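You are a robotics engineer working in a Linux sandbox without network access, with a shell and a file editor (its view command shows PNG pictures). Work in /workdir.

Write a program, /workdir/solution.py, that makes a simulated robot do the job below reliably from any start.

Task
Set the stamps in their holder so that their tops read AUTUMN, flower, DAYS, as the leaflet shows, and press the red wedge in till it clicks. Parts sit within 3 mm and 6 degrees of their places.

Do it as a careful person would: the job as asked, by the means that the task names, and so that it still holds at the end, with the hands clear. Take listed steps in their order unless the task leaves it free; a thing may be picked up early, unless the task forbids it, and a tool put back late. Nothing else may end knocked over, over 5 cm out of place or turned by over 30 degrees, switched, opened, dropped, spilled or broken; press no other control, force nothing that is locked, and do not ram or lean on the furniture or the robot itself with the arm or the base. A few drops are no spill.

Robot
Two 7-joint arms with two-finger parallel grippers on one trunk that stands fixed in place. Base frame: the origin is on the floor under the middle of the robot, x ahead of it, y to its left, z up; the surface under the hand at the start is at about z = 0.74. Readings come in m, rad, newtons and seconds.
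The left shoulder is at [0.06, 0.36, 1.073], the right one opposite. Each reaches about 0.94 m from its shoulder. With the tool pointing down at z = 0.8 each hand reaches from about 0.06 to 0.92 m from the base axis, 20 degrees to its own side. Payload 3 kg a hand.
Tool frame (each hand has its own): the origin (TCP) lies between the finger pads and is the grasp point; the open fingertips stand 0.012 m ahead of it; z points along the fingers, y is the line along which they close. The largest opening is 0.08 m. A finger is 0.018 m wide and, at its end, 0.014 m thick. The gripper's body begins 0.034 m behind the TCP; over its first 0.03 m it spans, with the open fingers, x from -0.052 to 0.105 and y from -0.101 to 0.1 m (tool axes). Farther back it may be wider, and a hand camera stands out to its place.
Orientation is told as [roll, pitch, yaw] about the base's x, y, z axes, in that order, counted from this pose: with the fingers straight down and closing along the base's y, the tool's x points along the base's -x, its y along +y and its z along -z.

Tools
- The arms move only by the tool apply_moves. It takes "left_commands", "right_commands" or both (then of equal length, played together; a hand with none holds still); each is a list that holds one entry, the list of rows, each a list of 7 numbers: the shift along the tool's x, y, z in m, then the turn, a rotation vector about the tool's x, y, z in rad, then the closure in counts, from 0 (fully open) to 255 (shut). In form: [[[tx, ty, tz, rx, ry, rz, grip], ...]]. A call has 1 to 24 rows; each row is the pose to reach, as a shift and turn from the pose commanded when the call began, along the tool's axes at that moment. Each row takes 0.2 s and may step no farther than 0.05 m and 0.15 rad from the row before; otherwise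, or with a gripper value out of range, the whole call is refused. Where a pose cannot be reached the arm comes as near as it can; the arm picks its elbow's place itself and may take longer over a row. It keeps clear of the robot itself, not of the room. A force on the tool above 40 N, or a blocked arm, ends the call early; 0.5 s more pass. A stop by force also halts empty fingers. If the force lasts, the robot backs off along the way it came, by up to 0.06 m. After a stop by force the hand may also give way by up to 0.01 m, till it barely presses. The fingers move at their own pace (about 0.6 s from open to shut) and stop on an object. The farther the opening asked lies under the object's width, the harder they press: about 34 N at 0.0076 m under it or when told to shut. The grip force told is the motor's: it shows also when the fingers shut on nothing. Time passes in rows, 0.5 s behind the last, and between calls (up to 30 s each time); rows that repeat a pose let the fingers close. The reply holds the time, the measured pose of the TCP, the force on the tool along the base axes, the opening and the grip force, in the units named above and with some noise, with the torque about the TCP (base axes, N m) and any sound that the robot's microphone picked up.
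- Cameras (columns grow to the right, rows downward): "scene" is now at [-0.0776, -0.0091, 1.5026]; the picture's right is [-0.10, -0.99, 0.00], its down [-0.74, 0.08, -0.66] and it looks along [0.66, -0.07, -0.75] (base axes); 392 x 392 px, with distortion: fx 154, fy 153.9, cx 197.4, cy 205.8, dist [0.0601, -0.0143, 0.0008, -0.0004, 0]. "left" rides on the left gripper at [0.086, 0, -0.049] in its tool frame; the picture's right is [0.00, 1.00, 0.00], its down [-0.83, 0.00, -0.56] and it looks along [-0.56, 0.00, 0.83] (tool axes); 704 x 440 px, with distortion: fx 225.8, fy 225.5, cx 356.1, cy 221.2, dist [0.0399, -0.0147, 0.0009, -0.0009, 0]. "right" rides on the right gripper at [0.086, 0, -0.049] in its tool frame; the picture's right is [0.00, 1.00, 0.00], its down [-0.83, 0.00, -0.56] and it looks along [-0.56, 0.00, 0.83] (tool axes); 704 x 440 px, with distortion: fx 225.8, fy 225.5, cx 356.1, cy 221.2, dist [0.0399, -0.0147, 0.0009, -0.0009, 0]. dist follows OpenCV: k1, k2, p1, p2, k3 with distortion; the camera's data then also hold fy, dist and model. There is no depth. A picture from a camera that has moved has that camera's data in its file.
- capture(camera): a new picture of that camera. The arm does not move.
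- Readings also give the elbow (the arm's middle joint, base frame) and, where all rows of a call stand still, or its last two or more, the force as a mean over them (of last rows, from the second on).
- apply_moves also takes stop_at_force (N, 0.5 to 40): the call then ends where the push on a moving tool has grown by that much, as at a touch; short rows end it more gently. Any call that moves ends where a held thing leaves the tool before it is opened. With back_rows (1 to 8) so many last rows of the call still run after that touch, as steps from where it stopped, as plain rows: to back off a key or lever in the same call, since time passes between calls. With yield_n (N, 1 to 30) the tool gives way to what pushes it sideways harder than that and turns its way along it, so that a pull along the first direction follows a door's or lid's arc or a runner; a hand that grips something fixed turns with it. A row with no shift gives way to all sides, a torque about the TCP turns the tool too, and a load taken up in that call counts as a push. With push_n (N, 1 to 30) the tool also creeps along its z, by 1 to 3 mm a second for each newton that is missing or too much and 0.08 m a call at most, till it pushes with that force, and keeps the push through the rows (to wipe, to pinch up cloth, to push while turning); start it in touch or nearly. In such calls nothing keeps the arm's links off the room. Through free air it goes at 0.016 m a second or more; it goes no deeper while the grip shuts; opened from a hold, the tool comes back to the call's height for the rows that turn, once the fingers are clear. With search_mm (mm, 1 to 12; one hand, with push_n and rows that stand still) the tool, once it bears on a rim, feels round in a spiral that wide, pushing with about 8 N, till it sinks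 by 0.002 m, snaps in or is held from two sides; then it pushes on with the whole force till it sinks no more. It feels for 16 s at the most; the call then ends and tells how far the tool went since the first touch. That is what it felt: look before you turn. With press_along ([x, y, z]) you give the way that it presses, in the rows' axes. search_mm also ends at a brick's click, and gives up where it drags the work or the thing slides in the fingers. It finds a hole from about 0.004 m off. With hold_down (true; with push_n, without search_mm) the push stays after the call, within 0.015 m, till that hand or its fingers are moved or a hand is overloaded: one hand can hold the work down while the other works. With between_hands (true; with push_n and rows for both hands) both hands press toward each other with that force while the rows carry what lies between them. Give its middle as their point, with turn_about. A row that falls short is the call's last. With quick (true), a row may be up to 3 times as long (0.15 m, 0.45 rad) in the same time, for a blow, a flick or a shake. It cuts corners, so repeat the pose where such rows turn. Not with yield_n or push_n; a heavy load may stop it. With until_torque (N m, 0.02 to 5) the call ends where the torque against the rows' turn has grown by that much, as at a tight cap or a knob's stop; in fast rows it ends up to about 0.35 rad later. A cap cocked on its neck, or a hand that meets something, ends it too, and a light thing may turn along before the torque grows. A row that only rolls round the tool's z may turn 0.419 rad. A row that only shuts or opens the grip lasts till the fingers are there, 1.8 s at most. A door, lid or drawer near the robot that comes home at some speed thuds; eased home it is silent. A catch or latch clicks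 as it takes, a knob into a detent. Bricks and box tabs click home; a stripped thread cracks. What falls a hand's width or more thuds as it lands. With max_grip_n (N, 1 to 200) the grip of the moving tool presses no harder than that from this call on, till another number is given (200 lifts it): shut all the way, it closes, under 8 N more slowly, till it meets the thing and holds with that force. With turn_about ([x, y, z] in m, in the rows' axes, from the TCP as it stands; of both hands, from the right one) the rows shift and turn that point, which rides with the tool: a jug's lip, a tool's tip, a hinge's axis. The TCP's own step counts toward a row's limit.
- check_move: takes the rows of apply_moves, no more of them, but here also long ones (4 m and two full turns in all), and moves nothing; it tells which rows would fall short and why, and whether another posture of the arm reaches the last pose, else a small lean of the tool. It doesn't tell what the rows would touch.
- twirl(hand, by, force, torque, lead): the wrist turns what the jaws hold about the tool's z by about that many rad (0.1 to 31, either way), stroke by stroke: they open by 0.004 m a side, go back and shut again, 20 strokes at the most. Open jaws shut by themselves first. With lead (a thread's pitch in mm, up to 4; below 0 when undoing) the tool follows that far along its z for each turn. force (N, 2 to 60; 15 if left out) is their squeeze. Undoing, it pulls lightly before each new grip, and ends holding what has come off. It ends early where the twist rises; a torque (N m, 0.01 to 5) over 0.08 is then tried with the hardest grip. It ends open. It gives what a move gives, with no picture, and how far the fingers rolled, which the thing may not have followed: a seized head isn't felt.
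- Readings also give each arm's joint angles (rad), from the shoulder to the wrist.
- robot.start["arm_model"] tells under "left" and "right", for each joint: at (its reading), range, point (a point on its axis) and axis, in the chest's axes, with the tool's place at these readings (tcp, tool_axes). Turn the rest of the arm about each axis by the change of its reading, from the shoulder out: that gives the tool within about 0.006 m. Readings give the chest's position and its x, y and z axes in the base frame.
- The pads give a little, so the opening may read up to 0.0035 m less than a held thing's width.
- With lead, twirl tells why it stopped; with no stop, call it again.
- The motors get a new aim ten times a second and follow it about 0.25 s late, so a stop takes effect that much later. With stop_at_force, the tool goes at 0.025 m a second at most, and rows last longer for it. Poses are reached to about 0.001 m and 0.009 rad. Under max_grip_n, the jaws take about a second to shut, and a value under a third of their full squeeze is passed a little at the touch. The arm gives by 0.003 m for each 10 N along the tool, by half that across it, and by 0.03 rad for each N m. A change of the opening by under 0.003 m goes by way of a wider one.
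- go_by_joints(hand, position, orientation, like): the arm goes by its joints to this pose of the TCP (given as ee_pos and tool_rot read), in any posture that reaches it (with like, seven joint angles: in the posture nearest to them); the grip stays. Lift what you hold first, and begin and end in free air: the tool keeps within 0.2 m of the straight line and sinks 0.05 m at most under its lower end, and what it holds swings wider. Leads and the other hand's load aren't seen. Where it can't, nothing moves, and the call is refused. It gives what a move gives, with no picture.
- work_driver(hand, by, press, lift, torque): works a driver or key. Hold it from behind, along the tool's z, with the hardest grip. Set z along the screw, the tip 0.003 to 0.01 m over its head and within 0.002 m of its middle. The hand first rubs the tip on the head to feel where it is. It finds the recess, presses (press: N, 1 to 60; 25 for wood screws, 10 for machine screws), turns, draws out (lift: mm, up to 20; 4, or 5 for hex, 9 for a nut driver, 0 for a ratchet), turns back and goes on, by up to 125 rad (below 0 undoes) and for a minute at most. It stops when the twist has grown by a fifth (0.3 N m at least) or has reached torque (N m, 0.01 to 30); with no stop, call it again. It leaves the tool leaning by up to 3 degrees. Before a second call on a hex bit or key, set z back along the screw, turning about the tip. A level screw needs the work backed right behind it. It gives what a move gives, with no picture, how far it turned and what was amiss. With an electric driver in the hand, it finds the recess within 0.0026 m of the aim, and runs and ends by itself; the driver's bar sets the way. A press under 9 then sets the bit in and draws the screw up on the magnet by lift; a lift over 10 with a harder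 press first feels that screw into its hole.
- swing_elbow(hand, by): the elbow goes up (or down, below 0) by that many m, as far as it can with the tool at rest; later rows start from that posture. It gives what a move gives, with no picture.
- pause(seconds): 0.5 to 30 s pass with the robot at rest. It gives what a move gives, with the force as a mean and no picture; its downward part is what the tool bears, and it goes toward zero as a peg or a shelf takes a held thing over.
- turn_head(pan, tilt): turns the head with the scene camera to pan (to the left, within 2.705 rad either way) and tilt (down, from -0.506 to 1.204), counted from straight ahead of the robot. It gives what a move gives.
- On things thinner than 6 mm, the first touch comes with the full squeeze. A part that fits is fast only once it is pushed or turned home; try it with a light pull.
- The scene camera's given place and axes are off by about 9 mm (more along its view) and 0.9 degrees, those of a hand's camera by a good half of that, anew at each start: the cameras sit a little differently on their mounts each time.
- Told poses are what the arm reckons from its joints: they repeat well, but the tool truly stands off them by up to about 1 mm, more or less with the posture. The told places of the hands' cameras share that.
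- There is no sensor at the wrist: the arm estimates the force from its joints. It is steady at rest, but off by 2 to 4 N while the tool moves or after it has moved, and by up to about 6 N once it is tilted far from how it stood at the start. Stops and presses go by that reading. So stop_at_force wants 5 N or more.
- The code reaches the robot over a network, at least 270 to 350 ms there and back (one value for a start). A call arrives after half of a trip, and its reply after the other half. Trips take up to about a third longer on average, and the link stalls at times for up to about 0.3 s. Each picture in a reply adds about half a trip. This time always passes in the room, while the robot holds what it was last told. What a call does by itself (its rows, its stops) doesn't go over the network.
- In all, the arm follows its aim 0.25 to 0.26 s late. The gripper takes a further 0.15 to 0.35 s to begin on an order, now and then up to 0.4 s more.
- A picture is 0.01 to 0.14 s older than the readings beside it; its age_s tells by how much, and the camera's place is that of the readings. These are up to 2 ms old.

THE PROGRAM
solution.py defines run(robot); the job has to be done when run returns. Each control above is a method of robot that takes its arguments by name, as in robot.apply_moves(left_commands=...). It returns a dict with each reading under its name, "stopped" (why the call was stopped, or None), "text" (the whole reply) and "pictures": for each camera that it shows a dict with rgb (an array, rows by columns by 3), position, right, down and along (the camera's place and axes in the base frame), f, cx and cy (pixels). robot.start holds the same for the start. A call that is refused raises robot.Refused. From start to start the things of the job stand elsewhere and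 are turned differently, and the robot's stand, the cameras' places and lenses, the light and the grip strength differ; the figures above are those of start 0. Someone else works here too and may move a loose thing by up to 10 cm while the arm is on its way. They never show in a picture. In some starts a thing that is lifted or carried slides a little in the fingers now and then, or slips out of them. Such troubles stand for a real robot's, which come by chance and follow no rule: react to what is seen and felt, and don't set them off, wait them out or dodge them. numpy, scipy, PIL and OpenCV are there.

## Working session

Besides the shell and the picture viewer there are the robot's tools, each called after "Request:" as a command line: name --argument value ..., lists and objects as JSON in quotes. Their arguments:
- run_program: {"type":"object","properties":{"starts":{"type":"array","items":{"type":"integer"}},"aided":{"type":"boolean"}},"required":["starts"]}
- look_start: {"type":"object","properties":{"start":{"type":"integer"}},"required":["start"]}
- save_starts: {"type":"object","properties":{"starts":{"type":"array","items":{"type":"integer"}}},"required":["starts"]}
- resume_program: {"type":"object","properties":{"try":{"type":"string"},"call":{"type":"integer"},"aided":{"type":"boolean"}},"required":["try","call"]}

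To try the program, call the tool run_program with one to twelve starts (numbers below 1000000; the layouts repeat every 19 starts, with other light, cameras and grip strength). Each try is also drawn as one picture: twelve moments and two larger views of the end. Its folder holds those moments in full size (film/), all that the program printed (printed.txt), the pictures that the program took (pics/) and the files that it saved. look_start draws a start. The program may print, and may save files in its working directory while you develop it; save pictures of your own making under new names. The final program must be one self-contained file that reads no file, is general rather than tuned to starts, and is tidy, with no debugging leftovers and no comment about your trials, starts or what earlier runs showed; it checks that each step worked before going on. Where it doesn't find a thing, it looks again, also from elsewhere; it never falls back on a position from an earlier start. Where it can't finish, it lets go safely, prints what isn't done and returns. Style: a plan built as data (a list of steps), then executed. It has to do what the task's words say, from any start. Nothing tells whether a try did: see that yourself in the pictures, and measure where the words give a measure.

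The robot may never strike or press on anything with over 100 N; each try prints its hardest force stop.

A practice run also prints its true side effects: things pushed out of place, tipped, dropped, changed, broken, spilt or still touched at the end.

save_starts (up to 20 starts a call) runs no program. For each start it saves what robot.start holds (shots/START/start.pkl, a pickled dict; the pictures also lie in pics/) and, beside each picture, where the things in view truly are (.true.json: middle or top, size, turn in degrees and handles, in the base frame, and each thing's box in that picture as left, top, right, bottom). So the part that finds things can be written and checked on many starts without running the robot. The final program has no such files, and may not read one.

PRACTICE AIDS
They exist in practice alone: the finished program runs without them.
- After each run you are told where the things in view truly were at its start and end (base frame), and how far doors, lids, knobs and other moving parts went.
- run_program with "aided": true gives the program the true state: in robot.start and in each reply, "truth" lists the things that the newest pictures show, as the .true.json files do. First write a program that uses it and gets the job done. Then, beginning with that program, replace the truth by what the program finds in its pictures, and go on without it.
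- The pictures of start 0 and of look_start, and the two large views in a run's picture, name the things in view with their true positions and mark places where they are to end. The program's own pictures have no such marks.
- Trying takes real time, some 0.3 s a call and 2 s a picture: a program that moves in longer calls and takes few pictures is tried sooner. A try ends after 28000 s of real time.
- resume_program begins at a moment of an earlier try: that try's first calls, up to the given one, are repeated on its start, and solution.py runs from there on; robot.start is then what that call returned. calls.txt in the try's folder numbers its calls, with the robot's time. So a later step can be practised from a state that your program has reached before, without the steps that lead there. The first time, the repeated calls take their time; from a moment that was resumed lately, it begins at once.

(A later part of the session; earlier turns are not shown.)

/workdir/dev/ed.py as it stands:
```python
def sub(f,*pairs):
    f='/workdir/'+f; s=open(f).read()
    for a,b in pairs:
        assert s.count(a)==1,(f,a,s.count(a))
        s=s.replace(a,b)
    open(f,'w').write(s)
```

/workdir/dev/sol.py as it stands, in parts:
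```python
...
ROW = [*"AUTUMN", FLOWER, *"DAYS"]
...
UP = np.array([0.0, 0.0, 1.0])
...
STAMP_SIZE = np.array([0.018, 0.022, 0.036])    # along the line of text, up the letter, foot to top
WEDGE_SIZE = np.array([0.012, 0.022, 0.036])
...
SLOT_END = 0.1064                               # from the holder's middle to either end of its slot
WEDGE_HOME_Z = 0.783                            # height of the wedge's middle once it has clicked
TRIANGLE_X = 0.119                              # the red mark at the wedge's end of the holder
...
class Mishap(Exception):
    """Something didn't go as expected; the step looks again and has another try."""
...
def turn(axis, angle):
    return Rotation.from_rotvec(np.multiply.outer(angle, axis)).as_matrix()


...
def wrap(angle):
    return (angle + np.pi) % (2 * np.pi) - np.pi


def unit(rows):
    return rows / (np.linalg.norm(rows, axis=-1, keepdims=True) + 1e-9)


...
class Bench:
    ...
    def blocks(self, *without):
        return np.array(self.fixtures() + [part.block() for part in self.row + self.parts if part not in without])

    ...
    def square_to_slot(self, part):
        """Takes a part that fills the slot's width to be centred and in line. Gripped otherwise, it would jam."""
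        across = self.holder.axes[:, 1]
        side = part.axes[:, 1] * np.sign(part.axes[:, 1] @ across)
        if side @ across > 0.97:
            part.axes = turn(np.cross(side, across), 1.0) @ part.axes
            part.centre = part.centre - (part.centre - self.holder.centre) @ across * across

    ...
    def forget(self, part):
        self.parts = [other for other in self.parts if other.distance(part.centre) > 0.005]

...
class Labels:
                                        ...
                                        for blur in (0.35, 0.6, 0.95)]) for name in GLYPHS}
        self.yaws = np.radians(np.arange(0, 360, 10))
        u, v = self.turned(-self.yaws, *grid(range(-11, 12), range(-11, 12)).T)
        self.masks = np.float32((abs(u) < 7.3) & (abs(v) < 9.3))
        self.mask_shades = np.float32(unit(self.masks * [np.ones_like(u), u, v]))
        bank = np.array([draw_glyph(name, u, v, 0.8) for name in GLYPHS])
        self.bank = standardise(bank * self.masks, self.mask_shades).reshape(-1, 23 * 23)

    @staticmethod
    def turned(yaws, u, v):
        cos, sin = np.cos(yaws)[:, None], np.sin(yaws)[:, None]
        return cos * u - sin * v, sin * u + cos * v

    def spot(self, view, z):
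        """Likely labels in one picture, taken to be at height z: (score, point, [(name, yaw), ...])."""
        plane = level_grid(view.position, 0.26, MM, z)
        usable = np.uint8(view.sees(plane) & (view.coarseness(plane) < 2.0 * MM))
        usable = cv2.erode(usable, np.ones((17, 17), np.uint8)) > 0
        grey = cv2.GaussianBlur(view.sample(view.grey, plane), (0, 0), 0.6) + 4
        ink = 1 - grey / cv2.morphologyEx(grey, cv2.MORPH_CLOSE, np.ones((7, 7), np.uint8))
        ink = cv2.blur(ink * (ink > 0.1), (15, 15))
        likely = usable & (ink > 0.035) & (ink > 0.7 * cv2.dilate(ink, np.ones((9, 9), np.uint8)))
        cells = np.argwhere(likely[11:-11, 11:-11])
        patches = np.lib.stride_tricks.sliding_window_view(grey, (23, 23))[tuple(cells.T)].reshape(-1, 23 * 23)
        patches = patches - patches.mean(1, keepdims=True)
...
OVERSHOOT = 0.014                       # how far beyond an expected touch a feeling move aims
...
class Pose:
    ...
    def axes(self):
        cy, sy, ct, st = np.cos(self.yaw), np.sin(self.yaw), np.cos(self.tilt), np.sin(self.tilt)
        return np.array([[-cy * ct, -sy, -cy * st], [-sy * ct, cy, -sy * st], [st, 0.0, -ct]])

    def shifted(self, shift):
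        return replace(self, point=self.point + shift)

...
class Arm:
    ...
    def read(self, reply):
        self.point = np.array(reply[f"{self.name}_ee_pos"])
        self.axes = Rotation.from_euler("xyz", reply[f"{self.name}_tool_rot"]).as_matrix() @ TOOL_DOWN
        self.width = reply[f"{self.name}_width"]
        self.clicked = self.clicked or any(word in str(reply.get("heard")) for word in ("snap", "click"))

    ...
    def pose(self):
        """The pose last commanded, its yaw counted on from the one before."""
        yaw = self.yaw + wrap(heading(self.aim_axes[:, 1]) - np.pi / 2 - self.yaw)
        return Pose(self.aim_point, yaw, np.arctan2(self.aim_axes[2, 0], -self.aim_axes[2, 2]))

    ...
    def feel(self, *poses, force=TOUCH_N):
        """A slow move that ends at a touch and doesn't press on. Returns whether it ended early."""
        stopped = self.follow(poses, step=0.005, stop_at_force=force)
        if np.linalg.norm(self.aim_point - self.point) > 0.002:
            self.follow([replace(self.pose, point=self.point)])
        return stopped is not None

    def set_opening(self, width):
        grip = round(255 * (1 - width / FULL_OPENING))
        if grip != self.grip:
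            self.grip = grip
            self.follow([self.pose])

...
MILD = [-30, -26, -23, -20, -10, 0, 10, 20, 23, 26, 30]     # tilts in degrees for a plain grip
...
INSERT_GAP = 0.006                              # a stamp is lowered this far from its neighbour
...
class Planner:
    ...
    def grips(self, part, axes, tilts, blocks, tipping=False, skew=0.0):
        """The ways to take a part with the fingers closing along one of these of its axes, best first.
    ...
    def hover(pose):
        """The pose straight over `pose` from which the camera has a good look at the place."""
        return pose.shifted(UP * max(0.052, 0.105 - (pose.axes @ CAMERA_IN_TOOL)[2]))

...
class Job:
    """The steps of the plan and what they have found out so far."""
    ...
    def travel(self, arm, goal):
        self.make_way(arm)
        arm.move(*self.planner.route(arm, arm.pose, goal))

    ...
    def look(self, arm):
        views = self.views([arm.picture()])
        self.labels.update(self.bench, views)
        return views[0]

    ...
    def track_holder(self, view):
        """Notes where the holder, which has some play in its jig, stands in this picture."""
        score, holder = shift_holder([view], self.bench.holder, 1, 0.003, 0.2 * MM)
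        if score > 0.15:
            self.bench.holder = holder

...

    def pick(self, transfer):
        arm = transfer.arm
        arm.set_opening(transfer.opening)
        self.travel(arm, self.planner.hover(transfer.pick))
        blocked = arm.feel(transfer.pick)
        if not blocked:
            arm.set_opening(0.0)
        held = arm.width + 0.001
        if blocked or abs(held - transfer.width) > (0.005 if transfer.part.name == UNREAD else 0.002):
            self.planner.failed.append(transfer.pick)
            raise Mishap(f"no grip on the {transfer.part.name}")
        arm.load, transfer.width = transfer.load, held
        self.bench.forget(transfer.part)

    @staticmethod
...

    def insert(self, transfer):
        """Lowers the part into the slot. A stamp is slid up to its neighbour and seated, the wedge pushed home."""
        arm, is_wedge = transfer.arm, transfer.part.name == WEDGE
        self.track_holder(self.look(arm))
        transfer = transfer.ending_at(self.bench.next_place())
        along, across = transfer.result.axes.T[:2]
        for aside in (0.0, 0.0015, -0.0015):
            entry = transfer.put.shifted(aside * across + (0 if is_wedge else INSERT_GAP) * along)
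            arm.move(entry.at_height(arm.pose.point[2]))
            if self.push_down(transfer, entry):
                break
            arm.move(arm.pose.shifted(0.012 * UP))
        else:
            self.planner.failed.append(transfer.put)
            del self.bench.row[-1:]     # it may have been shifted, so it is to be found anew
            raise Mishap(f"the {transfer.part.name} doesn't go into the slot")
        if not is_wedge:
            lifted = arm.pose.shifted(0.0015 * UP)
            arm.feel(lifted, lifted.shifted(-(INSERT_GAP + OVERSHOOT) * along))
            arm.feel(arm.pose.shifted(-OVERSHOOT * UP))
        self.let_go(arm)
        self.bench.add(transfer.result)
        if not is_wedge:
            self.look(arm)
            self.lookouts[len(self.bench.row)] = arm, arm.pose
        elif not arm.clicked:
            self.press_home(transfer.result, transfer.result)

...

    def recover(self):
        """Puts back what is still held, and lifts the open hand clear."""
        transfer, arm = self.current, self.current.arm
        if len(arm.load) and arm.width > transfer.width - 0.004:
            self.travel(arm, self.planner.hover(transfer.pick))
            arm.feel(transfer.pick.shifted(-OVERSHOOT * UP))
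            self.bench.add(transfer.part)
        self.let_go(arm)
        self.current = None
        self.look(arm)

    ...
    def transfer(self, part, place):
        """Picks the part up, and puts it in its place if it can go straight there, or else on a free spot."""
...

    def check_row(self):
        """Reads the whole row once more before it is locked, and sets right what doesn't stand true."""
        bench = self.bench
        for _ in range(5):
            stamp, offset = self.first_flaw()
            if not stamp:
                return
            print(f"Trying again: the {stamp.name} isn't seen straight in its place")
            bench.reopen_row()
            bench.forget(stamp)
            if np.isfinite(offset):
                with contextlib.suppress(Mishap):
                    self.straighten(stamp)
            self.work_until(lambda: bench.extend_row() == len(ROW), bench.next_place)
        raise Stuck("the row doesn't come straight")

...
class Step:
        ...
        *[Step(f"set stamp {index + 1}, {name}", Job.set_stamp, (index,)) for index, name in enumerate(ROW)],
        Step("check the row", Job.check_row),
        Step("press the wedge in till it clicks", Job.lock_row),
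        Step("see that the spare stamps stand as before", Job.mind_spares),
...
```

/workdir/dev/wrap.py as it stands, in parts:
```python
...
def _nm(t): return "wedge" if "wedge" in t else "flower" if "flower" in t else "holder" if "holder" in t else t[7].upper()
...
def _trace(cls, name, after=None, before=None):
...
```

```bash
cd /workdir && cat src/c_arm.py
```

```text
# ------------------------------------------------------------------ the arms

SIDES = {"left": 1, "right": -1}
TOOL_DOWN = np.diag([-1.0, 1.0, -1.0])
FULL_OPENING = 0.08
TOUCH_N, WEDGE_N, PRESS_N = 7, 14, 25
OVERSHOOT = 0.014                       # how far beyond an expected touch a feeling move aims
FELL_SHORT = "the arm fell short"
CAMERA_IN_TOOL = np.array([0.086, 0.0, -0.049])
TIP_AHEAD, FINGER_HALF_WIDTH = 0.012, 0.009
UPPER_ARM, FOREARM, ARM_FOLDED, ARM_SPAN = 0.327, 0.393, 0.21, 0.719
WRIST_BEHIND, WRIST_ASIDE, FOREARM_KINK = 0.207, 0.088, 0.21
REST_POSTURE = [-0.34, -0.63, -0.12, 2.86, -0.08, 0.92, -0.39]
# The underside of the hand as (half its width along tool y, outline in tool x and z).
HAND_SHELL = [(0.102, [(-0.032, -0.09), (-0.028, -0.05), (-0.02, -0.034), (0.02, -0.034), (0.028, -0.05),
                       (0.032, -0.09)]),
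              (0.050, [(-0.054, -0.085), (-0.054, -0.046), (-0.032, -0.046)]),
              (0.066, [(0.03, -0.07), (0.094, -0.048), (0.102, -0.054), (0.113, -0.073)])]


def shell_points():
    rows = []
    for half_width, outline in HAND_SHELL:
        for a, b in zip(outline, outline[1:]):
            for x, z in np.linspace(a, b, int(np.hypot(*np.subtract(a, b)) / 0.012) + 2):
                rows += [(x, y, z) for y in np.linspace(-half_width, half_width, int(half_width / 0.006))]
    return np.unique(np.round(rows, 4), axis=0)


SHELL_POINTS = shell_points()
FINGER_GRID = grid((-1, 1), (-FINGER_HALF_WIDTH, 0, FINGER_HALF_WIDTH), (0, 0.5, 1), np.linspace(TIP_AHEAD, -0.034, 8))


def finger_points(opening):
    """Points on one finger and then the other, in the tool's frame. They thicken toward the hand."""
    side, x, across, z = FINGER_GRID.T
    return np.column_stack([x, side * (opening / 2 + across * (0.014 + 0.26 * (TIP_AHEAD - z))), z])


@dataclass
class Pose:
    """A pose of the TCP in which the fingers close along a level line. Tilt is about that line."""
    point: np.ndarray
    yaw: float
    tilt: float

    @property
    def axes(self):
        cy, sy, ct, st = np.cos(self.yaw), np.sin(self.yaw), np.cos(self.tilt), np.sin(self.tilt)
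        return np.array([[-cy * ct, -sy, -cy * st], [-sy * ct, cy, -sy * st], [st, 0.0, -ct]])

    def shifted(self, shift):
        return replace(self, point=self.point + shift)

    def at_height(self, z):
        return replace(self, point=np.r_[self.point[:2], z])

    def toward(self, other, share):
        return Pose(self.point + share * (other.point - self.point), self.yaw + share * (other.yaw - self.yaw),
                    self.tilt + share * (other.tilt - self.tilt))

    def near(self, other, distance, angle):
        return (np.linalg.norm(other.point - self.point) < distance
                and max(abs(other.yaw - self.yaw), abs(other.tilt - self.tilt)) < angle)

    def to_base(self, points):
        return self.point + points @ self.axes.T


class Arm:
    """Moves one arm through poses given in the base frame."""

    def __init__(self, robot, name):
        self.robot, self.name, self.side = robot, name, SIDES[name]
        self.shoulder = np.array(robot.start["chest position"]) + [0.06, 0.36 * self.side, 0.0]
        self.rest = Pose(np.array([0.35, 0.5 * self.side, 1.0]), 0.0, 0.0)
        self.load = np.zeros((0, 3))        # the corners of what it carries, in the tool's frame
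        self.clicked = False
        self.read(robot.start)
        self.grip = round(255 * max(1 - self.width / FULL_OPENING, 0))
        self.aim_point, self.aim_axes, self.yaw = self.point, self.axes, 0.0
        self.yaw = self.pose.yaw

    def read(self, reply):
        self.point = np.array(reply[f"{self.name}_ee_pos"])
        self.axes = Rotation.from_euler("xyz", reply[f"{self.name}_tool_rot"]).as_matrix() @ TOOL_DOWN
        self.width = reply[f"{self.name}_width"]
        self.clicked = self.clicked or any(word in str(reply.get("heard")) for word in ("snap", "click"))

    @property
    def pose(self):
        """The pose last commanded, its yaw counted on from the one before."""
        yaw = self.yaw + wrap(heading(self.aim_axes[:, 1]) - np.pi / 2 - self.yaw)
        return Pose(self.aim_point, yaw, np.arctan2(self.aim_axes[2, 0], -self.aim_axes[2, 2]))

    @property
    def is_shut(self):
        return self.grip == 255

    # Where the arm gets to, and what room it takes.

    def easiest_yaw(self, point):
        return heading(point - self.shoulder) - self.side * np.pi / 4

    def pose_for(self, point, yaw, tilt):
        """That pose with its yaw counted so that it lies within the last joint's range."""
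        return Pose(point, self.easiest_yaw(point) + wrap(yaw - self.easiest_yaw(point)), tilt)

    def wrist(self, pose):
        """The middle of the wrist and the elbow, with the elbow up."""
        along = pose.axes[:, 2]
        wrist = behind = pose.point - WRIST_BEHIND * along
        for _ in range(2):
            span = np.linalg.norm(wrist - self.shoulder)
            out = (wrist - self.shoulder) / span
            ahead = min(max((span ** 2 + UPPER_ARM ** 2 - FOREARM ** 2) / (2 * span), -UPPER_ARM), UPPER_ARM)
            elbow = self.shoulder + ahead * out + np.sqrt(UPPER_ARM ** 2 - ahead ** 2) * (UP - out[2] * out)
            aside = behind - elbow - (behind - elbow) @ along * along
            wrist = behind - WRIST_ASIDE * aside / np.linalg.norm(aside)
        return wrist, elbow

    def span(self, pose):
        return np.linalg.norm(self.wrist(pose)[0] - self.shoulder)

    def bend(self, pose):
        """How much more steeply the fingers point down than the forearm. Below 0 the wrist flips over."""
        forearm = np.subtract(*self.wrist(pose))
        out = unit(forearm * [1, 1, 0])
        slope = np.arctan2(-forearm[2], forearm @ out) + FOREARM_KINK
        return -pose.axes[:, 2] @ (np.sin(slope) * out + np.cos(slope) * UP)

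    def strain(self, pose):
        """A cost that grows toward the arm's limits and is infinite past them."""
        span, twist = self.span(pose), abs(pose.yaw - self.easiest_yaw(pose.point))
        if not ARM_FOLDED < span < ARM_SPAN - 0.001 or twist > 2.35 or (bend := self.bend(pose)) < 0:
            return np.inf
        excesses = ((0.27 - span) / 0.04, (span - 0.66) / 0.04, (span - 0.71) / 0.005,
                    (twist - 1.7) / 0.5, (0.3 - bend) / 0.2)
        return sum(max(excess, 0) ** 2 for excess in excesses)

    def eased(self, pose, span, bend):
        """That pose, straightened up and drawn in as far as it takes to keep to this bend and span."""
        while abs(pose.tilt) > 0.04 and self.bend(pose) < bend:
            pose = replace(pose, tilt=pose.tilt - 0.04 * np.sign(pose.tilt))
        return pose.shifted(unit((self.shoulder - pose.point) * [1, 1, 0]) * max(self.span(pose) - span, 0))

    def body(self, pose):
        """The hand and the wrist as balls: their middles and radii."""
        wrist, elbow = self.wrist(pose)
        points = [pose.to_base(SHELL_POINTS), pose.to_base(np.outer([-0.12, -0.17, -0.22, -0.26], UP)),
                  wrist + np.outer([0.0, 0.2, 0.4], elbow - wrist)]
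        return np.vstack(points), np.repeat([0.002, 0.055, 0.075], [len(group) for group in points])

    # Moving.

    def rows(self, poses):
        rows, before = [], np.zeros(3)
        for pose in poses:
            short = Rotation.from_matrix(self.aim_axes.T @ pose.axes).as_rotvec()
            before = min(short, short - 2 * np.pi * unit(short), key=lambda way: np.linalg.norm(way - before))
            rows.append(np.r_[self.aim_axes.T @ (pose.point - self.aim_point), before])
        lead_in = np.linspace(0, 1, min(int(np.linalg.norm(rows[0][3:]) / 0.148), 4) + 2)[1:-1]
        return [[*map(float, row), self.grip] for row in [*np.outer(lead_in, rows[0]), *rows]]

    def follow(self, poses, step=0.044, **options):
        """Goes through the poses in short rows. Returns why it was stopped, or None."""
        path = []
        for a, b in zip([self.pose, *poses], poses):
            count = max(np.linalg.norm(b.point - a.point) / step, np.hypot(b.yaw - a.yaw, b.tilt - a.tilt) / 0.135, 1)
            path += [a.toward(b, share) for share in np.linspace(0, 1, int(np.ceil(count)) + 1)[1:]]
        for first in range(0, len(path), 20):
            rows = path[first:first + 20]
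            reply = self.robot.apply_moves(**{f"{self.name}_commands": [self.rows(rows)]}, **options)
            self.read(reply)
            goal = rows[-1]
            stopped = reply["stopped"] or (FELL_SHORT if any("out of reach" in key for key in reply) else None)
            # In free air the aim is drawn toward the reading; a stop makes the reading the aim.
            astray = not options and np.linalg.norm(goal.point - self.point) > 0.004
            trust = 1.0 if stopped or astray else 0.0 if options else 0.3
            self.aim_point = goal.point + trust * (self.point - goal.point)
            self.aim_axes = goal.axes @ Rotation.from_rotvec(
                trust * Rotation.from_matrix(goal.axes.T @ self.axes).as_rotvec()).as_matrix()
            self.yaw = goal.yaw
            if stopped:
                return stopped
        return None

    def move(self, *poses):
        """A move through free air, which has to arrive."""
        stopped = self.follow(poses)
        if stopped == FELL_SHORT:
            self.unwind()
        if stopped or np.linalg.norm(self.point - poses[-1].point) > 0.012:
            raise Mishap(stopped or FELL_SHORT)

    def unwind(self):
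        """Lifts the hand and goes to rest by the joints, which frees an arm that has run into their ends."""
        for _ in range(8):
            if self.point[2] < 0.97:
                self.follow([self.eased(self.pose.shifted(0.04 * UP), 0.7, -1)])
        self.read(self.robot.go_by_joints(hand=self.name, position=self.rest.point.tolist(),
                                          orientation=[0.0, 0.0, 0.0], like=REST_POSTURE))
        self.aim_point, self.aim_axes, self.yaw = self.point, self.axes, 0.0

    def feel(self, *poses, force=TOUCH_N):
        """A slow move that ends at a touch and doesn't press on. Returns whether it ended early."""
        stopped = self.follow(poses, step=0.005, stop_at_force=force)
        if np.linalg.norm(self.aim_point - self.point) > 0.002:
            self.follow([replace(self.pose, point=self.point)])
        return stopped is not None

    def set_opening(self, width):
        grip = round(255 * (1 - width / FULL_OPENING))
        if grip != self.grip:
            self.grip = grip
            self.follow([self.pose])

    def can_follow(self, poses):
        """Asks the robot whether the arm gets through these poses from where it is."""
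        reply = self.robot.check_move(**{f"{self.name}_commands": [self.rows(poses)]})
        return not any("would fall short" in key and value for key, value in reply.items())

    def picture(self):
        """A picture from the hand, with the bodies that block its sight."""
        bodies = [*np.split(finger_points(self.width), 2), self.load]
        hidden = [self.point + body @ self.axes.T for body in bodies if len(body)]
        return self.name, self.robot.capture(camera=self.name)["pictures"][self.name], hidden
```

```bash
cd /workdir && cat dev/mk.py; echo ------; cat dev/wrap.py | head -120; echo -----; sed -n 28,75p src/d_plan.py; grep -n "def update" -A32 src/b_vision.py
```

```text
import glob,sys
src=''.join(open(f).read() for f in sorted(glob.glob('/workdir/src/*.py')))
open('/workdir/dev/sol.py','w').write(src)
if len(sys.argv)>1: open('/workdir/solution.py','w').write(src+(open('/workdir/dev/wrap.py').read() if sys.argv[1]=='dev' else ''))
------


# ---- development recorder
import pickle as _pk, traceback as _tb, time as _tm
_LOG = open("log.txt", "w"); _REC = []; _S = {"n": 0, "pic": 0, "truth": None, "clock": 0}
def _r(x, k=1000, d=1): return np.round(np.array(x, float) * k, d).tolist()
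def _log(*a): _LOG.write(" ".join(map(str, a)) + "\n"); _LOG.flush()
def _nm(t): return "wedge" if "wedge" in t else "flower" if "flower" in t else "holder" if "holder" in t else t[7].upper()
def _d(p):
    s = f"{p.name} {_r(p.centre)} yaw {np.degrees(heading(p.axes[:, 0])):.0f} up {p.uprightness}"
    T = [t for t in _S["truth"] or [] if t["name"].startswith(("letter", "flower", "locking", "stamp holder")) and (("holder" in t["name"]) == (p.name == HOLDER))]
    if T:
        t = min(T, key=lambda t: np.linalg.norm(t["centre"] - p.centre))
        s += f" [true {_nm(t['name'])} err {_r(p.centre - t['centre'])} yaw {t['yaw']} tilt {t['tilt']}]"
    return s
class _Rec:
    def __init__(s, r): s.r = r; s.start = r.start; s.Refused = r.Refused; _REC.append(("start", {}, s.strip(r.start)))
    def strip(s, rep):
        rep = dict(rep)
        if rep.get("truth"): _S["truth"] = rep["truth"]
        rep["pictures"] = {c: {k: v for k, v in p.items() if k != "rgb"} for c, p in (rep.get("pictures") or {}).items()}
        return rep
    def __getattr__(s, m):
        def call(**kw):
            rep = getattr(s.r, m)(**kw); _S["n"] += 1; _S["clock"] = rep.get("clock", _S["clock"]); _REC.append((m, kw, s.strip(rep)))
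            if m == "apply_moves":
                h = "left" if "left_commands" in kw else "right"; rows = kw[h + "_commands"][0]
                ex = {k: str(v)[:90] for k, v in rep.items() if v and not k.startswith(("left_", "right_", "chest", "head", "truth", "text", "pictures", "clock", "stopped in", "stops so")) and "joints allow" not in k}
                if "as was asked" in (rep["stopped"] or ""): ex["stopped"] = "touch"
                _log(f"    #{_S['n']} {rep['clock']:.0f}s {h[0]} n{len(rows)}{' F' if 'stop_at_force' in kw else ''} p{_r(rep[h+'_ee_pos'])} r{_r(rep[h+'_tool_rot'], 57.3, 0)} f{rep[h+'_ft_force']} w{rep[h+'_width']*1000:.1f} q4,7={rep[h+'_joint angles'][3]},{rep[h+'_joint angles'][6]}", ex or "")
            elif m == "capture": _S["pic"] += 1; _log(f"    #{_S['n']} pic {_S['pic']} {kw}")
            elif any("would fall short" in k for k in rep): _log(f"    #{_S['n']} CHECK", rep["text"][:200])
            return rep
        return call
def _trace(cls, name, after=None, before=None):
    f = getattr(cls, name)
    def g(self, *a, **k):
        if before: _log(before(self, *a))
        try: out = f(self, *a, **k)
        except Mishap as e: _log("  MISHAP in", name, e); raise
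        if after: _log(after(self, out, *a))
        return out
    setattr(cls, name, g)
def _t(t): return f"{t.arm.name} pick {_r(t.pick.point)} {np.degrees(t.pick.yaw):.0f}/{np.degrees(t.pick.tilt):.0f} put {_r(t.put.point)} {np.degrees(t.put.yaw):.0f}/{np.degrees(t.put.tilt):.0f} w{t.width} cost {t.cost:.1f}"
_trace(Job, "advance", before=lambda s, pl: f"ADVANCE {len(s.bench.row)} {pl().name} t={_S['clock']:.0f}")
_trace(Job, "choose", after=lambda s, t, p, pl: f"  choose {_d(p)} -> {'SLOT' if t.result is pl else 'spot'} {_t(t)}")
_trace(Job, "inspect", after=lambda s, o, p: f"  inspected {_d(p)} -> " + ("PHANTOM" if p in s.bench.phantoms else _d(s.bench.inspected[-1]) + str(_r(s.bench.inspected[-1].axes[2], 1, 2)) if s.bench.inspected else "read"))
_trace(Job, "take_stock", after=lambda s, o, v: "STOCK " + _d(s.bench.holder) + f" row {len(s.bench.row)}" + "\n" + "\n".join("   " + _d(p) for p in s.bench.parts))
_trace(Job, "insert", after=lambda s, o, *v: "  holder " + _d(s.bench.holder))
_trace(Job, "straighten", before=lambda s, *a: "  STRAIGHTEN")
_trace(Job, "press_home", before=lambda s, *a: "  PRESS")
_trace(Job, "set_stamp", after=lambda s, o, i: f"  seated {i}: {_d(s.bench.row[i])}")
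_trace(Job, "sideways_offset", after=lambda s, o, v, p: f"    off {p.name} {o*1000:.1f}")
_trace(Job, "check_row", before=lambda s: "CHECK_ROW", after=lambda s, o: "ROW " + " ".join(f"{p.name}{_r((p.centre - s.bench.place(i).centre)[:2])}" for i, p in enumerate(s.bench.row)))
_forget = Bench.forget
def _f(s, p):
    if p in s.parts and _tb.extract_stack()[-2].name in ("update", "approach"): _log("  lost", _d(p))
    _forget(s, p)
Bench.forget = _f
for _s in PLAN: _s.action = getattr(Job, _s.action.__name__)
_run = run
def run(robot):
    t0 = _tm.time()
    try: _run(_Rec(robot))
    except Exception: _log(_tb.format_exc()); print(_tb.format_exc()[-600:])
    _log("END real", round(_tm.time() - t0), "cpu", round(_tm.process_time())); _pk.dump(_REC, open("rec.pkl", "wb"))
-----

    @property
    def slant(self):
        """The least change of tilt that brings the part level."""
        x, _, z = self.pick.axes.T @ self.part.axes[:, np.argmax(abs(self.part.axes[2]))]
        return wrap(2 * (np.arctan2(x, -z) - self.pick.tilt)) / 2

    def ending_at(self, result):
        """The same grip with the part taken to the upright place `result`."""
        motion = result.axes @ self.part.axes.T
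        point = result.centre + motion @ (self.pick.point - self.part.centre)
        put = self.arm.pose_for(point, self.pick.yaw + heading(motion[:, 0]), self.pick.tilt)
        return replace(self, put=put, result=result)


def cheapest_first(options):
    """Yields transfers by their cost. Options are (least cost, function that works out the transfer)."""
    queue = [(bound, number, finish) for number, (bound, finish) in enumerate(options)]
    heapq.heapify(queue)
    while queue and np.isfinite(queue[0][0]):
        _, number, item = heapq.heappop(queue)
        if isinstance(item, Transfer):
            yield item
        else:
            transfer = item()
            heapq.heappush(queue, (transfer.cost, number, transfer))


def finger_depth(tilt):
    """How far the fingers' lowest corner is under the TCP."""
    return TIP_AHEAD * np.cos(tilt) + FINGER_HALF_WIDTH * abs(np.sin(tilt))


class Planner:
    """Finds grips, resting places and ways that are within reach and clear of everything."""

    def __init__(self, bench, arms):
        self.bench, self.arms = bench, arms
        self.failed = []        # poses at which a try went wrong

    def risk(self, arm, pose, opening, blocks):
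        """The cost of having the hand at that pose; infinite if it can't be there."""
        strain = arm.strain(pose)
        if np.isinf(strain):
            return strain
        away = np.hypot(*(blocks[:, :2] - pose.point[:2]).T) - np.hypot(*blocks[:, 3:5].T)
        blocks = blocks[away < 0.14 + 0.2 * abs(pose.tilt)]
        fingers = self.bench.clearances(pose.to_base(finger_points(opening)), 0, blocks)
184:    def update(self, bench, views):
185-        """Brings the bench's standing stamps up to date with what the pictures show."""
186-        for part in [part for part in bench.row + bench.parts if part.name in GLYPHS]:
187-            close = [view for view in views if view.shows(part.top, 0.013, 1.3 * MM)]
188-            score, fitted = self.fit(close, part.name, part.top, heading(part.axes[:, 0]))
189-            if score > STILL_THERE and bench.has_room_for(fitted):
190-                part.centre, part.axes = fitted.centre, fitted.axes
191-            elif close:
192-                bench.forget(part)
193-        heights = HEIGHT + np.unique([TABLE_Z, BOARD_Z, LEDGE_Z, *np.array(FITTINGS)[:, 4]])
194-        spots = [(*spot, view) for view in views for spot in self.spot(view, BOARD_Z + HEIGHT - 0.004)]
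195-        for _, point, guesses, view in sorted(spots, key=lambda spot: -spot[0]):
196-            if any(part.name in GLYPHS and part.distance(view.cast(point, part.top[2])) < 0.011
197-                   for part in bench.row + bench.parts):
198-                continue
199-            tops = [view.cast(point, z) for z in heights]
200-            fits = [self.fit(views, name, top, yaw) for top in tops
201-                    if np.isclose(bench.levels(top), top[2] - HEIGHT).any() for name, yaw in guesses]
202-            score, stamp = max(fits, key=lambda fit: fit[0], default=(0.0, None))
203-            if score > READABLE and bench.has_room_for(stamp):
204-                bench.add(stamp)
205-            elif score > READABLE and all(part.room(stamp.centre) > 0.005 for part in bench.row + bench.parts):
206-                bench.add(replace(stamp, name=UNREAD))      # it can't be standing straight there
207-
208-
209-def calibrate(labels, bench, pictures):
210-    """Finds the hand cameras' mounts from where the same labels show in several pictures."""
211-    top, marks, sightings = BOARD_Z + HEIGHT, [], []
212-    for number, (hand, picture, hidden) in enumerate(pictures):
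213-        view = View(picture, hidden=hidden)
214-        for _, point, guesses in labels.spot(view, top):
215-            score, stamp = max((labels.fit([view], name, point, yaw) for name, yaw in guesses),
216-                               key=lambda fit: fit[0])
```

```bash
cd /workdir && ls runs/*/log.txt | wc -l; grep -h "^ROW" runs/02[0-9]_*/log.txt | tail -24 | sed -E 's/, -?[0-9.]+\]/]/g' | cut -c1-170; ls runs | cut -d_ -f1 | uniq -c | tail -12 | tr '\n' ' '
```

```text
76
ROW A[2.2] U[1.9] T[2.1] U[2.6] M[2.4] N[2.2] flower[0.3] D[0.6] A[0.8] Y[0.6] S[0.2]
ROW A[0.9] U[1.4] T[1.0] U[0.8] M[0.7] N[0.9] flower[1.2] D[1.2] A[1.4] Y[-0.0] S[-0.2]
ROW A[1.1] U[1.2] T[1.3] U[1.8] M[1.9] N[-0.1] flower[0.3] D[0.3] A[0.2] Y[0.2] S[0.3]
ROW A[0.1] U[0.6] T[0.3] U[0.4] M[0.4] N[-0.0] flower[-0.2] D[0.3] A[0.1] Y[-0.3] S[-0.1]
ROW A[1.5] U[1.3] T[0.9] U[0.7] M[0.7] N[1.6] flower[1.6] D[0.4] A[0.3] Y[0.1] S[0.1]
ROW A[1.2] U[0.1] T[-0.3] U[0.1] M[0.1] N[0.2] flower[-0.2] D[-0.3] A[0.1] Y[-0.0] S[-0.2]
      4 018       6 019      12 020       1 021       1 022       1 023       1 024       1 025       1 026       3 027       3 028      10 029 
```

```bash
cd /workdir && f=$(ls -t runs/*/log.txt | head -1); echo $f; grep -n "ADVANCE 10\|ADVANCE 11\|CHECK_ROW" $f; awk '/ADVANCE 10/{f=1} f' $f | cut -c1-170 | head -60
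```

```text
runs/028_start108/log.txt
492:ADVANCE 10 S t=744
516:ADVANCE 10 S t=775
536:CHECK_ROW
555:ADVANCE 11 wedge t=806
563:ADVANCE 11 wedge t=817
ADVANCE 10 S t=744
  choose S [508.6, 38.3, 776.0] yaw -140 up 1 [true S err [0.6, -1.7, 0.0] yaw -141.0 tilt 0] -> SLOT left pick [507.9, 37.7, 792.0] -140/0 put [705.7, -4.2, 796.0] -90/0
    #441 748s l n1 p[708.0, 13.8, 855.7] r[0.0, 0.0, -90.0] f[0.3, 1.9, -2.7] w36.3 q4,7=1.335,-1.44 
    #442 750s l n7 p[507.9, 37.6, 848.2] r[0.0, 0.0, -140.0] f[4.2, 2.0, -2.9] w36.3 q4,7=2.182,-2.269 
    #443 pic 99 {'camera': 'left'}
  choose S [508.8, 39.1, 776.0] yaw -140 up 1 [true S err [0.8, -0.9, 0.0] yaw -141.0 tilt 0] -> SLOT left pick [508.1, 38.5, 792.0] -140/0 put [705.7, -4.2, 796.0] -90/0
    #446 753s l n1 p[508.0, 38.6, 848.3] r[0.0, 0.0, -140.0] f[3.3, 2.5, -2.7] w36.3 q4,7=2.182,-2.269 
    #447 756s l n12 F p[508.0, 38.3, 791.7] r[0.0, 0.0, -140.0] f[2.7, 3.2, -2.3] w36.3 q4,7=2.149,-2.34 
    #448 758s l n1 p[507.8, 38.2, 791.8] r[-0.0, -0.0, -140.0] f[1.8, 2.1, -2.0] w21.5 q4,7=2.145,-2.335 
    #449 760s l n10 p[705.5, -4.9, 852.1] r[-0.0, 0.0, -90.0] f[-1.0, -0.3, -1.9] w21.5 q4,7=1.283,-1.408 
    #450 pic 100 {'camera': 'left'}
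    #451 762s l n1 p[706.1, -9.7, 851.7] r[-0.0, 0.0, -90.0] f[-0.5, 2.7, -2.8] w21.5 q4,7=1.265,-1.398 
    #452 765s l n14 F p[706.0, -9.7, 799.1] r[0.0, 0.0, -90.0] f[1.4, 2.4, -3.1] w21.5 q4,7=1.248,-1.41 {'stopped': 'touch'}
    #453 767s l n5 F p[705.5, -1.9, 799.9] r[-0.0, -0.0, -90.0] f[0.5, -2.5, -3.1] w21.3 q4,7=1.271,-1.431 {'stopped': 'touch'}
    #454 769s l n3 F p[705.7, -1.8, 795.8] r[0.0, -0.0, -90.0] f[1.1, -2.7, -1.3] w21.3 q4,7=1.278,-1.435 {'stopped': 'touch'}
    #455 770s l n1 p[705.7, -5.0, 795.8] r[0.0, -0.0, -90.0] f[0.0, 0.8, -2.4] w21.3 q4,7=1.265,-1.426 
    #456 771s l n1 p[705.6, -4.7, 807.2] r[-0.0, -0.0, -90.0] f[1.7, 0.7, -3.7] w21.3 q4,7=1.264,-1.424 
    #457 772s l n1 p[703.7, -6.0, 808.1] r[0.0, -0.0, -90.0] f[3.4, 0.1, -4.6] w21.3 q4,7=1.279,-1.424 
    #458 774s l n1 p[703.6, -5.7, 807.8] r[0.0, -0.0, -90.0] f[3.1, 0.6, -4.0] w31.3 q4,7=1.279,-1.426 
    #459 775s l n2 p[703.6, -5.9, 855.4] r[0.0, -0.0, -90.0] f[1.4, -0.2, -2.2] w31.3 q4,7=1.3,-1.419 
    #460 pic 101 {'camera': 'left'}
  COCKED 10 [0.706, -0.005, 0.782] 7
    #461 pic 102 {'camera': 'left'}
  holder holder [705.5, 79.1, 768.5] yaw -90 up 1 [true holder err [0.5, -1.9, 0.5] yaw -90.0 tilt 0]
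ADVANCE 10 S t=775
  choose S [708.4, -7.3, 780.0] yaw -85 up 1 [true S err [2.4, -2.3, -2.0] yaw -90.0 tilt 7] -> SLOT left pick [708.5, -8.3, 796.0] -85/0 put [705.7, -4.2, 796.0] -90/0 w
    #464 778s l n1 p[703.7, -6.0, 855.4] r[-0.0, -0.0, -90.0] f[2.0, 0.0, -2.6] w36.3 q4,7=1.29,-1.417 
    #465 779s l n1 p[708.7, -7.4, 852.5] r[0.0, 0.0, -85.0] f[1.4, 1.3, -4.3] w36.3 q4,7=1.257,-1.316 
    #466 pic 103 {'camera': 'left'}
  choose S [705.3, -7.0, 780.0] yaw -90 up 1 [true S err [-0.7, -2.0, -2.0] yaw -90.0 tilt 7] -> SLOT left pick [705.3, -8.0, 796.0] -90/0 put [705.7, -4.2, 796.0] -90/0 
    #469 783s l n1 p[705.3, -7.9, 851.9] r[0.0, -0.0, -90.0] f[1.8, -0.2, -3.1] w36.3 q4,7=1.283,-1.412 
    #470 786s l n12 F p[705.5, -7.9, 795.5] r[0.0, -0.0, -90.0] f[0.6, 0.6, -3.7] w36.3 q4,7=1.255,-1.421 
    #471 788s l n1 p[705.5, -8.0, 795.6] r[-0.0, -0.0, -90.0] f[1.8, -0.1, -4.8] w21.3 q4,7=1.244,-1.419 
    #472 789s l n5 p[705.8, -4.3, 852.4] r[0.0, 0.0, -90.0] f[-1.0, 1.4, -2.3] w21.3 q4,7=1.286,-1.419 
    #473 pic 104 {'camera': 'left'}
    #474 791s l n1 p[705.1, -10.3, 852.6] r[0.0, 0.0, -90.0] f[-0.6, 1.1, -1.8] w21.3 q4,7=1.272,-1.407 
    #475 795s l n15 F p[704.9, -9.6, 793.1] r[0.0, 0.0, -90.0] f[0.9, 0.1, -1.8] w21.3 q4,7=1.246,-1.41 {'stopped': 'touch'}
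    #476 797s l n5 F p[705.1, -3.3, 795.5] r[-0.0, -0.0, -90.0] f[1.3, -2.5, -3.5] w21.3 q4,7=1.265,-1.433 {'stopped': 'touch'}
    #477 798s l n3 F p[705.4, -3.3, 793.1] r[0.0, -0.0, -90.0] f[0.4, -2.3, -4.8] w21.3 q4,7=1.265,-1.433 {'stopped': 'touch'}
    #478 800s l n1 p[705.4, -1.5, 792.9] r[0.0, -0.0, -90.0] f[1.4, 0.0, -3.7] w31.3 q4,7=1.269,-1.436 
    #479 801s l n2 p[704.8, -1.9, 848.9] r[0.0, -0.0, -90.0] f[-0.9, -0.9, -2.9] w31.3 q4,7=1.3,-1.429 
    #480 pic 105 {'camera': 'left'}
  holder holder [705.1, 79.1, 768.5] yaw -90 up 1 [true holder err [0.1, -1.9, 0.5] yaw -90.0 tilt 0]
  seated 10: S [705.3, -4.6, 780.0] yaw -89 up 1 [true S err [0.3, -1.6, 0.0] yaw -90.0 tilt 0]
CHECK_ROW
    #481 803s l n4 p[702.1, 137.5, 856.8] r[0.0, 0.0, -90.0] f[2.5, -0.5, -3.0] w31.3 q4,7=1.635,-1.691 
    #482 pic 106 {'camera': 'left'}
    off A 0.3
    off U 0.2
    off T 0.1
    off U 0.0
    off M 0.0
    off N 0.5
    off flower 0.5
    off D 0.0
    off A 0.2
    off Y inf
    #483 806s l n4 p[705.2, -2.3, 848.1] r[0.0, 1.0, -90.0] f[0.2, 0.2, -4.1] w31.3 q4,7=1.292,-1.424 
    #484 pic 107 {'camera': 'left'}
    off Y 0.3
```

```bash
cd /workdir && cat dev/ed.py && python3 - <<'EOF'
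import sys; sys.path.insert(0,'dev')
from ed import sub
sub('src/a_head.py',
 ("WEDGE_HOME_Z = 0.783 ", "ROW_PLAY = 2 * SLOT_END - len(ROW) * STAMP_SIZE[0] - WEDGE_SIZE[0]\nWEDGE_HOME_Z = 0.783 "))
sub('src/e_job.py',
 ("""            lifted = arm.pose.shifted(0.0015 * UP)
            arm.feel(lifted, lifted.shifted(-(INSERT_GAP + OVERSHOOT) * along))
            arm.feel(arm.pose.shifted(-OVERSHOOT * UP))
""", """            self.slide(arm, -(INSERT_GAP + OVERSHOOT) * along)
"""),
 ("""    def insert(self, transfer):
""", """    @staticmethod
    def slide(arm, shift):
        \"\"\"Slides the held stamp along the slot, just clear of its floor, and seats it where it gets to.\"\"\"
        lifted = arm.pose.shifted(0.0015 * UP)
        arm.feel(lifted, lifted.shifted(shift))
        arm.feel(arm.pose.shifted(-OVERSHOOT * UP))

    def insert(self, transfer):
"""),
 ("""    def recover(self):
""", """    def outer_grip(self):
        \"\"\"The best grip on the row's first stamp that keeps the fingers off the second.\"\"\"
        first = self.bench.row[0]
        self.bench.square_to_slot(first)
        turned = replace(first, axes=first.axes @ turn(UP, np.pi))
        for grip in self.planner.grips(turned, [1], MILD, self.bench.blocks(first)):
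            return grip
        raise Mishap("the fingers can't get at the first stamp")

    def push_row(self, shift):
        \"\"\"Grips the row's first stamp and pushes the others along with it.\"\"\"
        for _ in range(2):
            grip = self.current = self.outer_grip()
            grip.arm.set_opening(grip.opening)
            self.travel(grip.arm, self.planner.hover(grip.pick))
            self.track_holder(self.look(grip.arm))
            if self.outer_grip().arm is grip.arm:
                break
        grip = self.current = self.outer_grip()
        self.close_on(grip)
        start = grip.arm.point
        self.slide(grip.arm, shift)
        for stamp in self.bench.row:
            stamp.centre = stamp.centre + (grip.arm.point - start) @ unit(shift) * unit(shift)

    def recover(self):
"""),
 ("""    def pick(self, transfer):
        arm = transfer.arm
""", """    def close_on(self, transfer):
        \"\"\"Goes down to the part and grips it.\"\"\"
        arm = transfer.arm
"""),
 ("""        arm.load, transfer.width = transfer.load, held
        self.bench.forget(transfer.part)
""", """        transfer.width = held

    def pick(self, transfer):
        self.close_on(transfer)
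        transfer.arm.load = transfer.load
        self.bench.forget(transfer.part)
"""),
 ("""    def check_row(self):
""", """    def centre_row(self):
        \"\"\"The row is packed against one end of the slot. This shares its play out between both ends.\"\"\"
        for _ in range(3):
            try:
                return self.push_row(ROW_PLAY / 2 * self.bench.holder.axes[:, 0])
            except (Mishap, self.robot.Refused) as mishap:
                print(f"Trying again: {mishap}")
            finally:
                if self.current:
                    self.recover()

    def check_row(self):
"""),
 ("""        Step("check the row", Job.check_row),
""", """        Step("centre the row in the slot", Job.centre_row),
        Step("check the row", Job.check_row),
"""))
s=open('dev/wrap.py').read()
if 'push_row' not in s:
    s=s.replace('_trace(Job, "press_home"', '''def _row_truth():
    T = _S["truth"] or []
    H = [t for t in T if t["name"] == "stamp holder"]
    if not H: return "no holder truth"
    c, a = np.array(H[0]["centre"]), np.radians(H[0]["yaw"])
    P = sorted((round(1000 * ((np.array(t["centre"]) - c)[:2] @ [np.cos(a), np.sin(a)]), 1), _nm(t["name"])) for t in T if t["name"].startswith(("letter", "flower", "locking")) and abs((np.array(t["centre"]) - c)[:2] @ [-np.sin(a), np.cos(a)]) < 0.01)
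    return f"holder {H[0]['centre']} " + " ".join(f"{n}{x}" for x, n in P)
_trace(Job, "close_on", after=lambda s, o, t: "  gripped " + (_row_truth() if len(s.bench.row) == 11 else ""))
_trace(Job, "centre_row", before=lambda s: "CENTRE", after=lambda s, o: "CENTRED " + _row_truth())
_trace(Job, "press_home"''')
    open('dev/wrap.py','w').write(s)
EOF
python3 dev/mk.py dev && python3 -m pyflakes dev/sol.py; python3 -c "import ast;ast.parse(open('solution.py').read())"
```

```text
def sub(f,*pairs):
    f='/workdir/'+f; s=open(f).read()
    for a,b in pairs:
        assert s.count(a)==1,(f,a,s.count(a))
        s=s.replace(a,b)
    open(f,'w').write(s)
python3.13: No module named pyflakes
```

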